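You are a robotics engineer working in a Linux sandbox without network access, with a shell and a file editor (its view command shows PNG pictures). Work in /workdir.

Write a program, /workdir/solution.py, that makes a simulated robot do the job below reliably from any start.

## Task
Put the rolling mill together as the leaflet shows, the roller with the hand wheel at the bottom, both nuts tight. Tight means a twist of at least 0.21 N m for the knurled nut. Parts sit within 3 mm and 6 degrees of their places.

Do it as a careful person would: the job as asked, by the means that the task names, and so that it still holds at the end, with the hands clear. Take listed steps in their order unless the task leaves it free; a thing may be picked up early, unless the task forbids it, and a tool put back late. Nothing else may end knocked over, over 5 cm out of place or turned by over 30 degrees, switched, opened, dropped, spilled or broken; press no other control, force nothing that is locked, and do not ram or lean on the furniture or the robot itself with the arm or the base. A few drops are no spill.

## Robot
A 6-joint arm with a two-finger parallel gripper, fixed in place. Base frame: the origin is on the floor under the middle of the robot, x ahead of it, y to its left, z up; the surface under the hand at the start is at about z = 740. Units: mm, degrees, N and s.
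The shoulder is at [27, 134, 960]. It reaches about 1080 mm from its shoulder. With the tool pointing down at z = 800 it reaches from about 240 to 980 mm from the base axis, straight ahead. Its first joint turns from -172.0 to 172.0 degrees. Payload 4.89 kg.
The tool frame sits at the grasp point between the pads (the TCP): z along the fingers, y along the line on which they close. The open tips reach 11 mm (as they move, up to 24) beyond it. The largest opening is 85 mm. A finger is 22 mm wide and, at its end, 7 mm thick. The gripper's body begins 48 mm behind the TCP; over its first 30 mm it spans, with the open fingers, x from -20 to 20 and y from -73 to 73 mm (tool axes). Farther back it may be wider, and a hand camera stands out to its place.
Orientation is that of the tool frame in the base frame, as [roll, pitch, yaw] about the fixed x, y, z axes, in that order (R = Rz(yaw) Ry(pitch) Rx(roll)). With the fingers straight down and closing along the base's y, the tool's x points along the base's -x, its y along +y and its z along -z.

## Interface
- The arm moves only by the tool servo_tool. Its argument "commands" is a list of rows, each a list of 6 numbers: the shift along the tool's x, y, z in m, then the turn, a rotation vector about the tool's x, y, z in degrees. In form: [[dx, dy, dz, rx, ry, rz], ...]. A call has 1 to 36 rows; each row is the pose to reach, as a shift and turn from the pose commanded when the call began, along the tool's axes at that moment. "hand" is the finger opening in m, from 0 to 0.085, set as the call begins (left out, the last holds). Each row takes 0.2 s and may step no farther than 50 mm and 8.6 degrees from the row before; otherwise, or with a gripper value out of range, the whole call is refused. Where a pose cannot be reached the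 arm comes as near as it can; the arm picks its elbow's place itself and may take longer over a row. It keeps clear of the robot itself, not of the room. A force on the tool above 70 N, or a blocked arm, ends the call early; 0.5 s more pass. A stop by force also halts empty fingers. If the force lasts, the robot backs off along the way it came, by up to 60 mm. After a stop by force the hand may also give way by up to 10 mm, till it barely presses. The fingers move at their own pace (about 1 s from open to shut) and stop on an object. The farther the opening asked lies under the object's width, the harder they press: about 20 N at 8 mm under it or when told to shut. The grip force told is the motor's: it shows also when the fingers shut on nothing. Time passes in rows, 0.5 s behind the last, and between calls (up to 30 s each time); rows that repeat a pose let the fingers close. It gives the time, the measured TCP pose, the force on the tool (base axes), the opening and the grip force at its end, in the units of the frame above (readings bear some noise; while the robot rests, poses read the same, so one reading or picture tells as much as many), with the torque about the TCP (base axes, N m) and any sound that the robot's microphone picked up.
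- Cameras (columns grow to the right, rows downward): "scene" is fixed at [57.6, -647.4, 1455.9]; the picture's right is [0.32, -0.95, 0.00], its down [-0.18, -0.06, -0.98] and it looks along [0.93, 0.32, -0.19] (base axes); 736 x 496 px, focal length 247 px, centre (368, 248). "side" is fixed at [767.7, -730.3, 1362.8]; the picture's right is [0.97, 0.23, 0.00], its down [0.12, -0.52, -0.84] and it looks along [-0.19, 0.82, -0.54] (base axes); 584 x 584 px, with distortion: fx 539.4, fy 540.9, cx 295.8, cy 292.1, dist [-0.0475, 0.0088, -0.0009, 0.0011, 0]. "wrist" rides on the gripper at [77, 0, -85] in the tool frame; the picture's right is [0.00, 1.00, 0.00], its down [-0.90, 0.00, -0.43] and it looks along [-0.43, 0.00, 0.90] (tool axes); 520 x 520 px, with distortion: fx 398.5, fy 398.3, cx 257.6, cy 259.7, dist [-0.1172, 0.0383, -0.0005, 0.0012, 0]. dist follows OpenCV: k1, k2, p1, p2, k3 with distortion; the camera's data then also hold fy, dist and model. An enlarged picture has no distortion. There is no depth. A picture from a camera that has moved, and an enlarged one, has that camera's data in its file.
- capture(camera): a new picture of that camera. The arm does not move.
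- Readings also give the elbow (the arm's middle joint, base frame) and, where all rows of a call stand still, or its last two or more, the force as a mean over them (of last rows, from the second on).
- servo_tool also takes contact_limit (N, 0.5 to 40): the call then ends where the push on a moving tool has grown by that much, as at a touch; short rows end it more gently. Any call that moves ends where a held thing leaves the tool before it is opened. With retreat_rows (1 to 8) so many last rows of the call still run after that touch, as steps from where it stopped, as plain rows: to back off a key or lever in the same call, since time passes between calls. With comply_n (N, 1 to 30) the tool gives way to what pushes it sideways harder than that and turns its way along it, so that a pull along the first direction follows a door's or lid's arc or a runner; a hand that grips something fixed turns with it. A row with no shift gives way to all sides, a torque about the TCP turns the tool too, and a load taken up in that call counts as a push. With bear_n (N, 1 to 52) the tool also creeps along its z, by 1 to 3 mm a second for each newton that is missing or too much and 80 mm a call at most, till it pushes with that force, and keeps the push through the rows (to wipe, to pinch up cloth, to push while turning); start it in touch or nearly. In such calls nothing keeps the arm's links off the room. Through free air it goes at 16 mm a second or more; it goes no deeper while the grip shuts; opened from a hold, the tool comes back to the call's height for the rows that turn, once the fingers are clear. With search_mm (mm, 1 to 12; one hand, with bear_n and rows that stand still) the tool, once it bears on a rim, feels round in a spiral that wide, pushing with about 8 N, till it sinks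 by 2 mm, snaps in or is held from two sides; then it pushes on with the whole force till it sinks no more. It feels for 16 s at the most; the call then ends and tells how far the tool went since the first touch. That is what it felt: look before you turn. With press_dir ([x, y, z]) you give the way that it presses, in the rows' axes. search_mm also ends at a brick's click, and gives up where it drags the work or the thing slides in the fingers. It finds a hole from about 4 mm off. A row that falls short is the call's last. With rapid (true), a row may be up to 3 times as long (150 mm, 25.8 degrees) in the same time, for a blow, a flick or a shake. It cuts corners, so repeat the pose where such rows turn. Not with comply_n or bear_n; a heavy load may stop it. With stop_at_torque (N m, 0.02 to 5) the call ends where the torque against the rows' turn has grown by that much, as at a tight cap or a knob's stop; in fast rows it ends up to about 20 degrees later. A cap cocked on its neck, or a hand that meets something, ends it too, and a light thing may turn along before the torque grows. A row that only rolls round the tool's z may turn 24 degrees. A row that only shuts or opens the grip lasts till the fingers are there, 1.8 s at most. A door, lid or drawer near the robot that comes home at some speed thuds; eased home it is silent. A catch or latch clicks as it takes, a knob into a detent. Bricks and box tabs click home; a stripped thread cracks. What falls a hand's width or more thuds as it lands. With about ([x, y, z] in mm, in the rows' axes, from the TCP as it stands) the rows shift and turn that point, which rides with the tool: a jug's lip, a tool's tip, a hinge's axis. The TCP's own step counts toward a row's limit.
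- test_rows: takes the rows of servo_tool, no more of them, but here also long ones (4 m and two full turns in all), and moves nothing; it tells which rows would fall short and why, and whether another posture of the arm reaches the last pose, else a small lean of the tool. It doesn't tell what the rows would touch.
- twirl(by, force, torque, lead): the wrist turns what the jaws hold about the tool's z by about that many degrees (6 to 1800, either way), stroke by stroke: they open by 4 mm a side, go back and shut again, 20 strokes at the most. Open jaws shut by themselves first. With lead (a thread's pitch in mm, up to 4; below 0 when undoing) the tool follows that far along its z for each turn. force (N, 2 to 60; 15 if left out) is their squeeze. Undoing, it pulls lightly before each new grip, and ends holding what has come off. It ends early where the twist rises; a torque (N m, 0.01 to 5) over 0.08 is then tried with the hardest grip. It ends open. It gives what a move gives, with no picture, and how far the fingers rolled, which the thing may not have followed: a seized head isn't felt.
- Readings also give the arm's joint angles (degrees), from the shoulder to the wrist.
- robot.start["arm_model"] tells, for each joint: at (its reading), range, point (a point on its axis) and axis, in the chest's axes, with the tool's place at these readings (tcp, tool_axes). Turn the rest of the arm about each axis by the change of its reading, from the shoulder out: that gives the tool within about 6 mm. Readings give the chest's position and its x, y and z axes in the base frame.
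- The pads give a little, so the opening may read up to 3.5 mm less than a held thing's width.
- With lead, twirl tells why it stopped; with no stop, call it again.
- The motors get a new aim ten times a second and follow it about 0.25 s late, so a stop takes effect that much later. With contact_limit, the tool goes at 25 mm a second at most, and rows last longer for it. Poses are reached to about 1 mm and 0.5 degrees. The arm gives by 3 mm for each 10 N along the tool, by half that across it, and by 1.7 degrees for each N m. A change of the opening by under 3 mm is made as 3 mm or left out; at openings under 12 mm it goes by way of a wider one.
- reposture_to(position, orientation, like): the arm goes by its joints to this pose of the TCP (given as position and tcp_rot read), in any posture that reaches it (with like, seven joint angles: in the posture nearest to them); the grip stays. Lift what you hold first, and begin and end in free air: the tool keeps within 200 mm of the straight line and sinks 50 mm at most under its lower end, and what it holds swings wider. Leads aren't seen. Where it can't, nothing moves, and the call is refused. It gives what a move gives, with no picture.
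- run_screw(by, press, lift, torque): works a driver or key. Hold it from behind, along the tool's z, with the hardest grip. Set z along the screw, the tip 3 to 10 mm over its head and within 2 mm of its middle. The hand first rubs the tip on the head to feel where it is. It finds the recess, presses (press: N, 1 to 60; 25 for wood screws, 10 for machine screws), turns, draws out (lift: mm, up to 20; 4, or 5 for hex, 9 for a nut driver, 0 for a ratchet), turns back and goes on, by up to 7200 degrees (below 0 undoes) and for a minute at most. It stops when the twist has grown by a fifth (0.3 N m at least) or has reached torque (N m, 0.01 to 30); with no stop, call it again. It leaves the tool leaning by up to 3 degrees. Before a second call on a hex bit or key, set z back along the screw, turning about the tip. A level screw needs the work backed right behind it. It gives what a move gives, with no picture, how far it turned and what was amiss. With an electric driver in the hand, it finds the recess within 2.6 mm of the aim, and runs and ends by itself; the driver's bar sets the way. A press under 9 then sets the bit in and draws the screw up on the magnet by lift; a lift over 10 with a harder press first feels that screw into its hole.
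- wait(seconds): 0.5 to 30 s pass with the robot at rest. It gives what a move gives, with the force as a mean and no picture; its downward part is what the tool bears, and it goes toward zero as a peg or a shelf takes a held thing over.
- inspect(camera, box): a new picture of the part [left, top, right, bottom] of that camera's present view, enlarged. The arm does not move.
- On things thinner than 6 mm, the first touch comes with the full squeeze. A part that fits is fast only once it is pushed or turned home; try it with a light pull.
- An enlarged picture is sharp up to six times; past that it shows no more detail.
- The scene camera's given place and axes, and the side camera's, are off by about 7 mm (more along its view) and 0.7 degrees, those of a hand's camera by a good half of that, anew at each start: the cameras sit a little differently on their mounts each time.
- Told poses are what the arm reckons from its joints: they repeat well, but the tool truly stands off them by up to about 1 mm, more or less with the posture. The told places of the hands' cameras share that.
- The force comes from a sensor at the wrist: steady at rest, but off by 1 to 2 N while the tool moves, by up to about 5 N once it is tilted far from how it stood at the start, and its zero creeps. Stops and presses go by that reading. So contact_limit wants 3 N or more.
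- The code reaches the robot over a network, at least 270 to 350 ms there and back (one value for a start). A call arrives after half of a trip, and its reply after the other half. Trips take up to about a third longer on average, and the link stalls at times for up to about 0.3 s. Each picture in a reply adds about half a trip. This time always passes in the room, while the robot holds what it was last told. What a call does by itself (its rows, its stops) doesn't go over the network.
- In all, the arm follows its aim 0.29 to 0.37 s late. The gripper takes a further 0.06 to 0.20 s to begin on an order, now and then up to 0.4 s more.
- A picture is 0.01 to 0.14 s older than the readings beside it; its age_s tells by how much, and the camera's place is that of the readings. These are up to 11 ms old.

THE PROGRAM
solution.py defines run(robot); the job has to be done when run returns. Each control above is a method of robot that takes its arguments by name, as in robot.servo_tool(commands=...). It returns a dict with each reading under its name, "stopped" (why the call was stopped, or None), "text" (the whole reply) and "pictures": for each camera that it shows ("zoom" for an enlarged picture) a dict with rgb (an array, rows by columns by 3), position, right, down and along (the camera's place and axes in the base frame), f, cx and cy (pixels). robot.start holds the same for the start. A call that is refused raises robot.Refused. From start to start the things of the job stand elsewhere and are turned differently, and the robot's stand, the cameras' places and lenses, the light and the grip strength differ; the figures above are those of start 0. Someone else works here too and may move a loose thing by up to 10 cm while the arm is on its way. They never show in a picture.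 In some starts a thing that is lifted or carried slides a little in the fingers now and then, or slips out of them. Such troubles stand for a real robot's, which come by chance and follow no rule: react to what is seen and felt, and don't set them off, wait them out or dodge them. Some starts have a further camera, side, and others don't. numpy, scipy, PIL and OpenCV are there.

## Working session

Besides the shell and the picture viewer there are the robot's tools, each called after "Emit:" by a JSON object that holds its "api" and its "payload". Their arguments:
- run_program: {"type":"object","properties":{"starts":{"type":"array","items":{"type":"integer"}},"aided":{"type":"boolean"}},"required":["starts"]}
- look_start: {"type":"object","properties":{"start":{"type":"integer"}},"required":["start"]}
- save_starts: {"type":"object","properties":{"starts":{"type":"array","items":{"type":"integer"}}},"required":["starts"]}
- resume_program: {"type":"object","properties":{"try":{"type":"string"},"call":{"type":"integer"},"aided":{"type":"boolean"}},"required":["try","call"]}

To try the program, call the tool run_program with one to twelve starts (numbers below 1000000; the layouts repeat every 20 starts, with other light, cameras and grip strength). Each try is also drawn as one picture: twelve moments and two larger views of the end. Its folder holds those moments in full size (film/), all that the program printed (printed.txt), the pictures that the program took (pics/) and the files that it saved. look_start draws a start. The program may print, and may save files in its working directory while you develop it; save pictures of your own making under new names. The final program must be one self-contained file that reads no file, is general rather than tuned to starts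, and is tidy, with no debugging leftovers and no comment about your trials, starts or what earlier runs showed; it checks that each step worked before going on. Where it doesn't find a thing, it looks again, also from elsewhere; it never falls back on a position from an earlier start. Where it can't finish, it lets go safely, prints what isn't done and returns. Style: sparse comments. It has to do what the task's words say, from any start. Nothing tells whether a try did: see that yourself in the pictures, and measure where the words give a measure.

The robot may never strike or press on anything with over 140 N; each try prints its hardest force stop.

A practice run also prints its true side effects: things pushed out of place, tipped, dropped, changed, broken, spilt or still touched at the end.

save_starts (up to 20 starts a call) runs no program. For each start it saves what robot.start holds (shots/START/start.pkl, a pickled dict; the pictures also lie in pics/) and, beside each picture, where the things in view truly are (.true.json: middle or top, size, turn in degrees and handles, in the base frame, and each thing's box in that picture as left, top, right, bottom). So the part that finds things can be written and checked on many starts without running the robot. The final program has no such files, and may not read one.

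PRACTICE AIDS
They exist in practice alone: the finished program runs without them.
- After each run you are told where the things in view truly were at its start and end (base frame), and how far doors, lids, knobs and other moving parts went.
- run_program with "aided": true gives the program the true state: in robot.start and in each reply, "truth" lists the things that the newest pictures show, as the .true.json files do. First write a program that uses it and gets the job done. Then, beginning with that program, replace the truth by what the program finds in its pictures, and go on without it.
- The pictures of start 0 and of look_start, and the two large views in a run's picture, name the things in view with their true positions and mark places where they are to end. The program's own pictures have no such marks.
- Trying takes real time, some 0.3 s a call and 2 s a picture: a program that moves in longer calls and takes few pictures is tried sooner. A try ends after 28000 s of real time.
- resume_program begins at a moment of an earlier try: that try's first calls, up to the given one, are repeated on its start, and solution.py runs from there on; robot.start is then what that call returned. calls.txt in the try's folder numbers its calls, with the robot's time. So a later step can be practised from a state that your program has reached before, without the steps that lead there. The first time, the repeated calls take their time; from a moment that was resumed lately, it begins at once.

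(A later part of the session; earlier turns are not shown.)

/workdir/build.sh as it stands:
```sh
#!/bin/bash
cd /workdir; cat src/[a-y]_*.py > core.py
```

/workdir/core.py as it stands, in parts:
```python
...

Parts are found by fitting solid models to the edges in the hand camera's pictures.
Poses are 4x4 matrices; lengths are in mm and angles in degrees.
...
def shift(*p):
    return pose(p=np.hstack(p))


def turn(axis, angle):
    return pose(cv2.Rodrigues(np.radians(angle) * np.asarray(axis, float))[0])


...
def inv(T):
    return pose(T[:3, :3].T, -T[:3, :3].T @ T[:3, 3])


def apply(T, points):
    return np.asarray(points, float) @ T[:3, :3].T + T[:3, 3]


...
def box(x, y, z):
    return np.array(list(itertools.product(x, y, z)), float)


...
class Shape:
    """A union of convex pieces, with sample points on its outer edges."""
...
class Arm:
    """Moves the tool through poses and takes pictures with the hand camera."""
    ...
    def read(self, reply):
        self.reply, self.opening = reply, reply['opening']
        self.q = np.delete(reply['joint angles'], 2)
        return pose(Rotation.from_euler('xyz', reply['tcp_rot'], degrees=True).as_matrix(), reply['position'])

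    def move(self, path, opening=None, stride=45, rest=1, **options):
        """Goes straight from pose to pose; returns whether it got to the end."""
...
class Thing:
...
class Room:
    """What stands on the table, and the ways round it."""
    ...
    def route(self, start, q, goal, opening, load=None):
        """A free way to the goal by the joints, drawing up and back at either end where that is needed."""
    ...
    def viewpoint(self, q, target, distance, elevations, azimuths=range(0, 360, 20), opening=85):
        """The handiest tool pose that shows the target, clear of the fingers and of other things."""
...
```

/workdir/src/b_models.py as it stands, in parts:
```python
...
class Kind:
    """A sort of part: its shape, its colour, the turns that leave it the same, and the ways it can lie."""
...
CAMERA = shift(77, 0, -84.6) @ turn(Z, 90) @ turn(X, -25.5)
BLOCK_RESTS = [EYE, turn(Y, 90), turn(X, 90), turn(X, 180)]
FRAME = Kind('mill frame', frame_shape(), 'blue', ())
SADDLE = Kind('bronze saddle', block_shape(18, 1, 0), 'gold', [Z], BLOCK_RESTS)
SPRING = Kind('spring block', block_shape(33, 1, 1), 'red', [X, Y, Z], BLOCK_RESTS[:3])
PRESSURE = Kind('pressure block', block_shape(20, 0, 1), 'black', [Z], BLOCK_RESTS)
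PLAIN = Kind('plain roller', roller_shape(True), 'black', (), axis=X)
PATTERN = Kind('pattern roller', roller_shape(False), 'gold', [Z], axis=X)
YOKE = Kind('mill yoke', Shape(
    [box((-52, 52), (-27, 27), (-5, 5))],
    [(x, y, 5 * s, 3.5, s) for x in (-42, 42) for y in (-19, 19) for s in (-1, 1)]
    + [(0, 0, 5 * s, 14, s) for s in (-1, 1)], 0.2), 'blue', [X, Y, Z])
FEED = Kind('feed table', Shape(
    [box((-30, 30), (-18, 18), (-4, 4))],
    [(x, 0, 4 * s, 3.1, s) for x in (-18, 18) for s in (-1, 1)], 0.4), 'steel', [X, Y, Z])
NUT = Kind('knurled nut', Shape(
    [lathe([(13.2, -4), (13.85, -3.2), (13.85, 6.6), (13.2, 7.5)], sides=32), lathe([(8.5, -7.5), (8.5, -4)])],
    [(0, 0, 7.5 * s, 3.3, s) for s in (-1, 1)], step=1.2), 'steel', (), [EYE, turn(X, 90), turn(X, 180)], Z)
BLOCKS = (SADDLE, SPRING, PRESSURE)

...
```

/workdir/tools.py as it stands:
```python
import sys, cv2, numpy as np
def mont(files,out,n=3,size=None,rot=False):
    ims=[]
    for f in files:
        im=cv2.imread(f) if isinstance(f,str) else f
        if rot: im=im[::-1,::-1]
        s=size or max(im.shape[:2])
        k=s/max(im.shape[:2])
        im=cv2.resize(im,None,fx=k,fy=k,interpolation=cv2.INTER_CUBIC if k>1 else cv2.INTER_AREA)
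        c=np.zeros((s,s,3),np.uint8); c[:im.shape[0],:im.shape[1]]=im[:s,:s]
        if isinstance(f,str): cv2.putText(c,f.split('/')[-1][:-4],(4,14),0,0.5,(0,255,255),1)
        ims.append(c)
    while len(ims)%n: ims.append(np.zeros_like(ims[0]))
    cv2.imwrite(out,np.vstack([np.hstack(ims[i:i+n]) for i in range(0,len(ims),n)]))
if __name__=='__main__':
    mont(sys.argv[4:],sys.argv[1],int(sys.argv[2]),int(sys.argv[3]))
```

```bash
cd /workdir && python3 - <<'E'
s=open('src/b_models.py').read()
s=s.replace('''BLOCKS = (SADDLE''','''BOARD = Kind('board', Shape([box((-330, 330), (-150, 150), (-9, 0))], step=6), None, [Z])
LEAFLET = Kind('leaflet', Shape(
    [np.array([[x, y, z] for x in (-210, 210) for y, z in ((0, 0), (135, 265), (193, 0))])], step=6), None, ())
BLOCKS = (SADDLE''')
open('src/b_models.py','w').write(s)
E
cat > collect.py <<'E'

import pickle, time
KINDS={k.name:k for k in (SADDLE,SPRING,PRESSURE,PLAIN,PATTERN,YOKE,FEED,NUT)}
def run(robot):
    arm=Arm(robot); room=Room(); log={'start':robot.start,'views':[]}; known=[]
    def note(truth):
        for t in truth or []:
            old=[k for k in known if k['name']==t['name'] and np.linalg.norm(np.subtract(k.get('centre',[0,0,0]),t.get('centre',[0,0,0])))<5]
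            if not old: known.append(t)
    insp=robot.inspect
    class P:
        def __getattr__(s,n): return getattr(robot,n)
        def inspect(s,**k):
            s.last=insp(**k); return s.last
    arm.robot=P()
    def look(tag,target=None,radius=0,**kw):
        v=arm.look(target,radius); r=arm.robot.last
        note(r.get('truth'))
        log['views'].append(dict(tag=tag,pic=r['pictures']['zoom'],truth=r.get('truth'),opening=arm.opening,target=target,**kw)); return v
    def go(T):
        if T is None: print('no view'); return False
        p=room.route(arm.T,arm.q,T,85)
        if p is None: print('no route'); return False
        ok=arm.move(p); print('go',len(p),ok,arm.reply['stopped'],arm.reply['time'],np.round(arm.q)); return ok
    note(robot.start['truth'])
    f=[k for k in known if k['name']=='mill frame'][0]
    F=shift(*f['centre'][:2],749.3)@turn(Z,f['yaw'])@shift(0,10,0); log['F']=F
    room.things=[Thing(FRAME,F),Thing(BOARD,F@shift(0,-45,0)),Thing(LEAFLET,F@shift(-110,145,-9)),Thing(LEAFLET,F@shift(30,145,-9))]
    t0=time.time()
    if go(room.viewpoint(arm.q,apply(F,[0,0,20]),420,[80,65])): look('find'); look('findzoom',apply(F,[0,0,40]),130)
    for az in (90,150,30):
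        if go(room.viewpoint(arm.q,apply(F,[0,-5,60]),250,[55,70],[f['yaw']+az+d for d in (-15,0,15)])): look('cal',apply(F,[0,-5,60]),100)
    done=[]
    for x in (-220,40,280):
        if not go(room.viewpoint(arm.q,apply(F,[x,-20,0]),430,[80,68])): continue
        v=look('survey',x=x); r=robot.capture(camera='wrist'); note(r.get('truth')); log['views'][-1]['truth']=r.get('truth')
        for k in known:
            if k['name'] in KINDS and not any(k is d for d in done) and abs(apply(inv(F),k['centre'])[0]-x)<(140 if x<200 else 300):
                done.append(k); look('zoom',np.array(k['centre']),KINDS[k['name']].shape.radius*1.15+14,thing=k)
    small=[k for k in done if KINDS[k['name']].shape.radius<30]
    small.sort(key=lambda k:-(k['tilt']>0)-0.5*(k['name'] in('pressure block','knurled nut')))
    for k in small[:3]:
        c=np.array(k['centre']); az=range(0,360,20)
        for n in range(2):
            T=room.viewpoint(arm.q,c,210,[55,70],az)
            if not go(T): break
            look('near',c,KINDS[k['name']].shape.radius*1.15+12,thing=k)
            d=c-(T@CAMERA)[:3,3]; a=np.degrees(np.arctan2(d[1],d[0])); az=[a+s*e for s in (-1,1) for e in (70,85,100)]
    log['known']=known; pickle.dump(log,open('log.pkl','wb')); print('real',time.time()-t0)
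E
./build.sh; cat core.py collect.py > solution.py
```

```text
(no output)
```

Emit:
{"api": "run_program", "payload": {"starts": [102,111], "aided": true}}

```text
start 102: the program ran to its end; ended at 52 s after 42 calls; force stops 0; side effects: none; picture: runs/006_start102/film.png
truly, at the start (base frame, mm): bronze saddle middle [524.0, -405.0, 757.0], turned 24.0 degrees; bronze saddle middle [736.0, -35.0, 758.0], turned 161.0 degrees; spring block middle [476.0, -287.0, 765.0], turned -71.0 degrees; spring block middle [734.0, -389.0, 765.0], turned 166.0 degrees; pressure block middle [524.0, -151.0, 759.0], turned -5.0 degrees; pressure block middle [758.0, -326.0, 755.0], turned -63.0 degrees; plain roller middle [692.0, 129.0, 780.0], turned 179.0 degrees; pattern roller middle [607.0, 140.0, 780.0], turned -180.0 degrees; mill yoke middle [522.0, 120.0, 764.0], turned -90.0 degrees; feed table middle [542.0, -330.0, 763.0], turned -90.0 degrees; knurled nut middle [427.0, -185.0, 754.0], turned -93.0 degrees; knurled nut middle [455.0, -236.0, 756.0], turned -163.0 degrees; mill frame middle [627.0, -70.0, 808.0], turned -90.0 degrees; beige job board middle [592.0, -70.0, 760.0], turned -90.0 degrees
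truly, at the end (base frame, mm): bronze saddle middle [524.0, -405.0, 757.0], turned 24.0 degrees; bronze saddle middle [736.0, -35.0, 758.0], turned 161.0 degrees; spring block middle [476.0, -287.0, 765.0], turned -71.0 degrees; spring block middle [734.0, -389.0, 765.0], turned 166.0 degrees; pressure block middle [524.0, -151.0, 759.0], turned -5.0 degrees; pressure block middle [758.0, -326.0, 755.0], turned -63.0 degrees; plain roller middle [692.0, 129.0, 780.0], turned 179.0 degrees; pattern roller middle [607.0, 140.0, 780.0], turned -180.0 degrees; mill yoke middle [522.0, 120.0, 764.0], turned -90.0 degrees; feed table middle [542.0, -330.0, 763.0], turned -90.0 degrees; knurled nut middle [427.0, -185.0, 754.0], turned -93.0 degrees; knurled nut middle [455.0, -236.0, 756.0], turned -163.0 degrees; mill frame middle [627.0, -70.0, 808.0], turned -90.0 degrees; beige job board middle [592.0, -70.0, 760.0], turned -90.0 degrees; pendant box middle [622.0, -760.0, 749.0], turned -86.0 degrees; wax tin middle [712.0, -760.0, 748.0], turned -90.0 degrees
go 4 True None 1.9 [-20.  13.  82.  89.  92. -19.]
go 4 True None 4.9 [-26.   3. 122. 142.  82. -25.]
go 6 True None 7.8 [-33.   8. 113. 125.  72. -77.]
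go 14 True None 12.4 [-14.   7. 118. 141.  99.  30.]
go 6 True None 15.2 [ 0. 12. 85. 92. 86. 40.]
go 7 True None 20.3 [-25.  11.  86.  90.  88.  15.]
go 7 True None 25.9 [-44.  24.  69.  86.  90.  -4.]
go 8 True None 32.3 [-43.  45.  80.  72.  93.  -2.]
go 15 True None 37.1 [-32.   5. 132. 137. 108.  88.]
go 9 True None 40.6 [-29.  40.  81. 133. 104.  49.]
go 10 True None 44.3 [-39.  36.  90. 143.  81. -27.]
go 6 True None 47.2 [-60.  19. 116. 150.  79. -38.]
go 11 True None 51.1 [-48.  22. 112. 149. 102.  41.]
real 139.08122181892395

start 111: the program crashed; ended at 0 s after 0 calls; force stops 0; side effects: none; picture: runs/006_start111/film.png
truly, at the start (base frame, mm): bronze saddle middle [681.0, -59.0, 758.0], turned 140.0 degrees; bronze saddle middle [1030.0, -191.0, 753.0], turned 152.0 degrees; spring block middle [743.0, -265.0, 761.0], turned 123.0 degrees; spring block middle [934.0, 20.0, 750.0], turned -172.0 degrees; pressure block middle [729.0, -217.0, 759.0], turned 99.0 degrees; pressure block middle [827.0, 111.0, 750.0], turned 69.0 degrees; plain roller middle [646.0, 191.0, 780.0], turned -136.0 degrees; pattern roller middle [578.0, 139.0, 780.0], turned -135.0 degrees; mill yoke middle [532.0, 65.0, 764.0], turned -45.0 degrees; feed table middle [864.0, -239.0, 763.0], turned -45.0 degrees; knurled nut middle [784.0, -151.0, 756.0], turned -150.0 degrees; knurled nut middle [781.0, -307.0, 753.0], turned 23.0 degrees; rolling mill leaflet middle [917.0, 205.0, 873.0], turned -46.0 degrees
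truly, at the end (base frame, mm): bronze saddle middle [681.0, -59.0, 758.0], turned 140.0 degrees; bronze saddle middle [1030.0, -191.0, 753.0], turned 152.0 degrees; spring block middle [743.0, -265.0, 761.0], turned 123.0 degrees; spring block middle [934.0, 20.0, 750.0], turned -172.0 degrees; pressure block middle [729.0, -217.0, 759.0], turned 99.0 degrees; pressure block middle [827.0, 111.0, 750.0], turned 69.0 degrees; plain roller middle [646.0, 191.0, 780.0], turned -136.0 degrees; pattern roller middle [578.0, 139.0, 780.0], turned -135.0 degrees; mill yoke middle [532.0, 65.0, 764.0], turned -45.0 degrees; feed table middle [864.0, -239.0, 763.0], turned -45.0 degrees; knurled nut middle [784.0, -151.0, 756.0], turned -150.0 degrees; knurled nut middle [781.0, -307.0, 753.0], turned 23.0 degrees; rolling mill leaflet middle [917.0, 205.0, 873.0], turned -46.0 degrees
Traceback (most recent call last):
  File "solution.py", line 578, in run
    f=[k for k in known if k['name']=='mill frame'][0]
      ~~~~~~~~~~~~~~~~~~~~~~~~~~~~~~~~~~~~~~~~~~~~~^^^
IndexError: list index out of range
```

```bash
ls /workdir/runs
```

```text
002_start1
003_start1
004_start1
005_start1
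006_start102
006_start111
```

```bash
cd /workdir && python3 - <<'E'
s=open('collect.py').read()
s=s.replace('''f=[k for k in known if k['name']=='mill frame'][0]
    F=shift(*f['centre'][:2],749.3)@turn(Z,f['yaw'])@shift(0,10,0)''','''f=[k for k in known if k['name']=='mill yoke'][0]
    F=shift(*f['centre'][:2],749.3)@turn(Z,f['yaw'])@shift(190,115,0)''')
open('collect.py','w').write(s)
E
cat core.py collect.py > solution.py
cat > ds.py <<'E'
from dev import *
import os
def load(n):
    d=sorted(glob.glob(f'/workdir/runs/*_start{n}/log.pkl'))[-1]
    return pickle.load(open(d,'rb'))
E
python3 - <<'E'
from ds import *
L=load(102)
mont([v['pic']['rgb'][:,:,::-1].copy() for v in L['views']],'tmp/m.png',7,280)
mont([v['pic']['rgb'][:,:,::-1].copy() for v in L['views'] if v['tag'] in('survey','find')],'tmp/m2.png',2,780)
E
```

```text
(no output)
```

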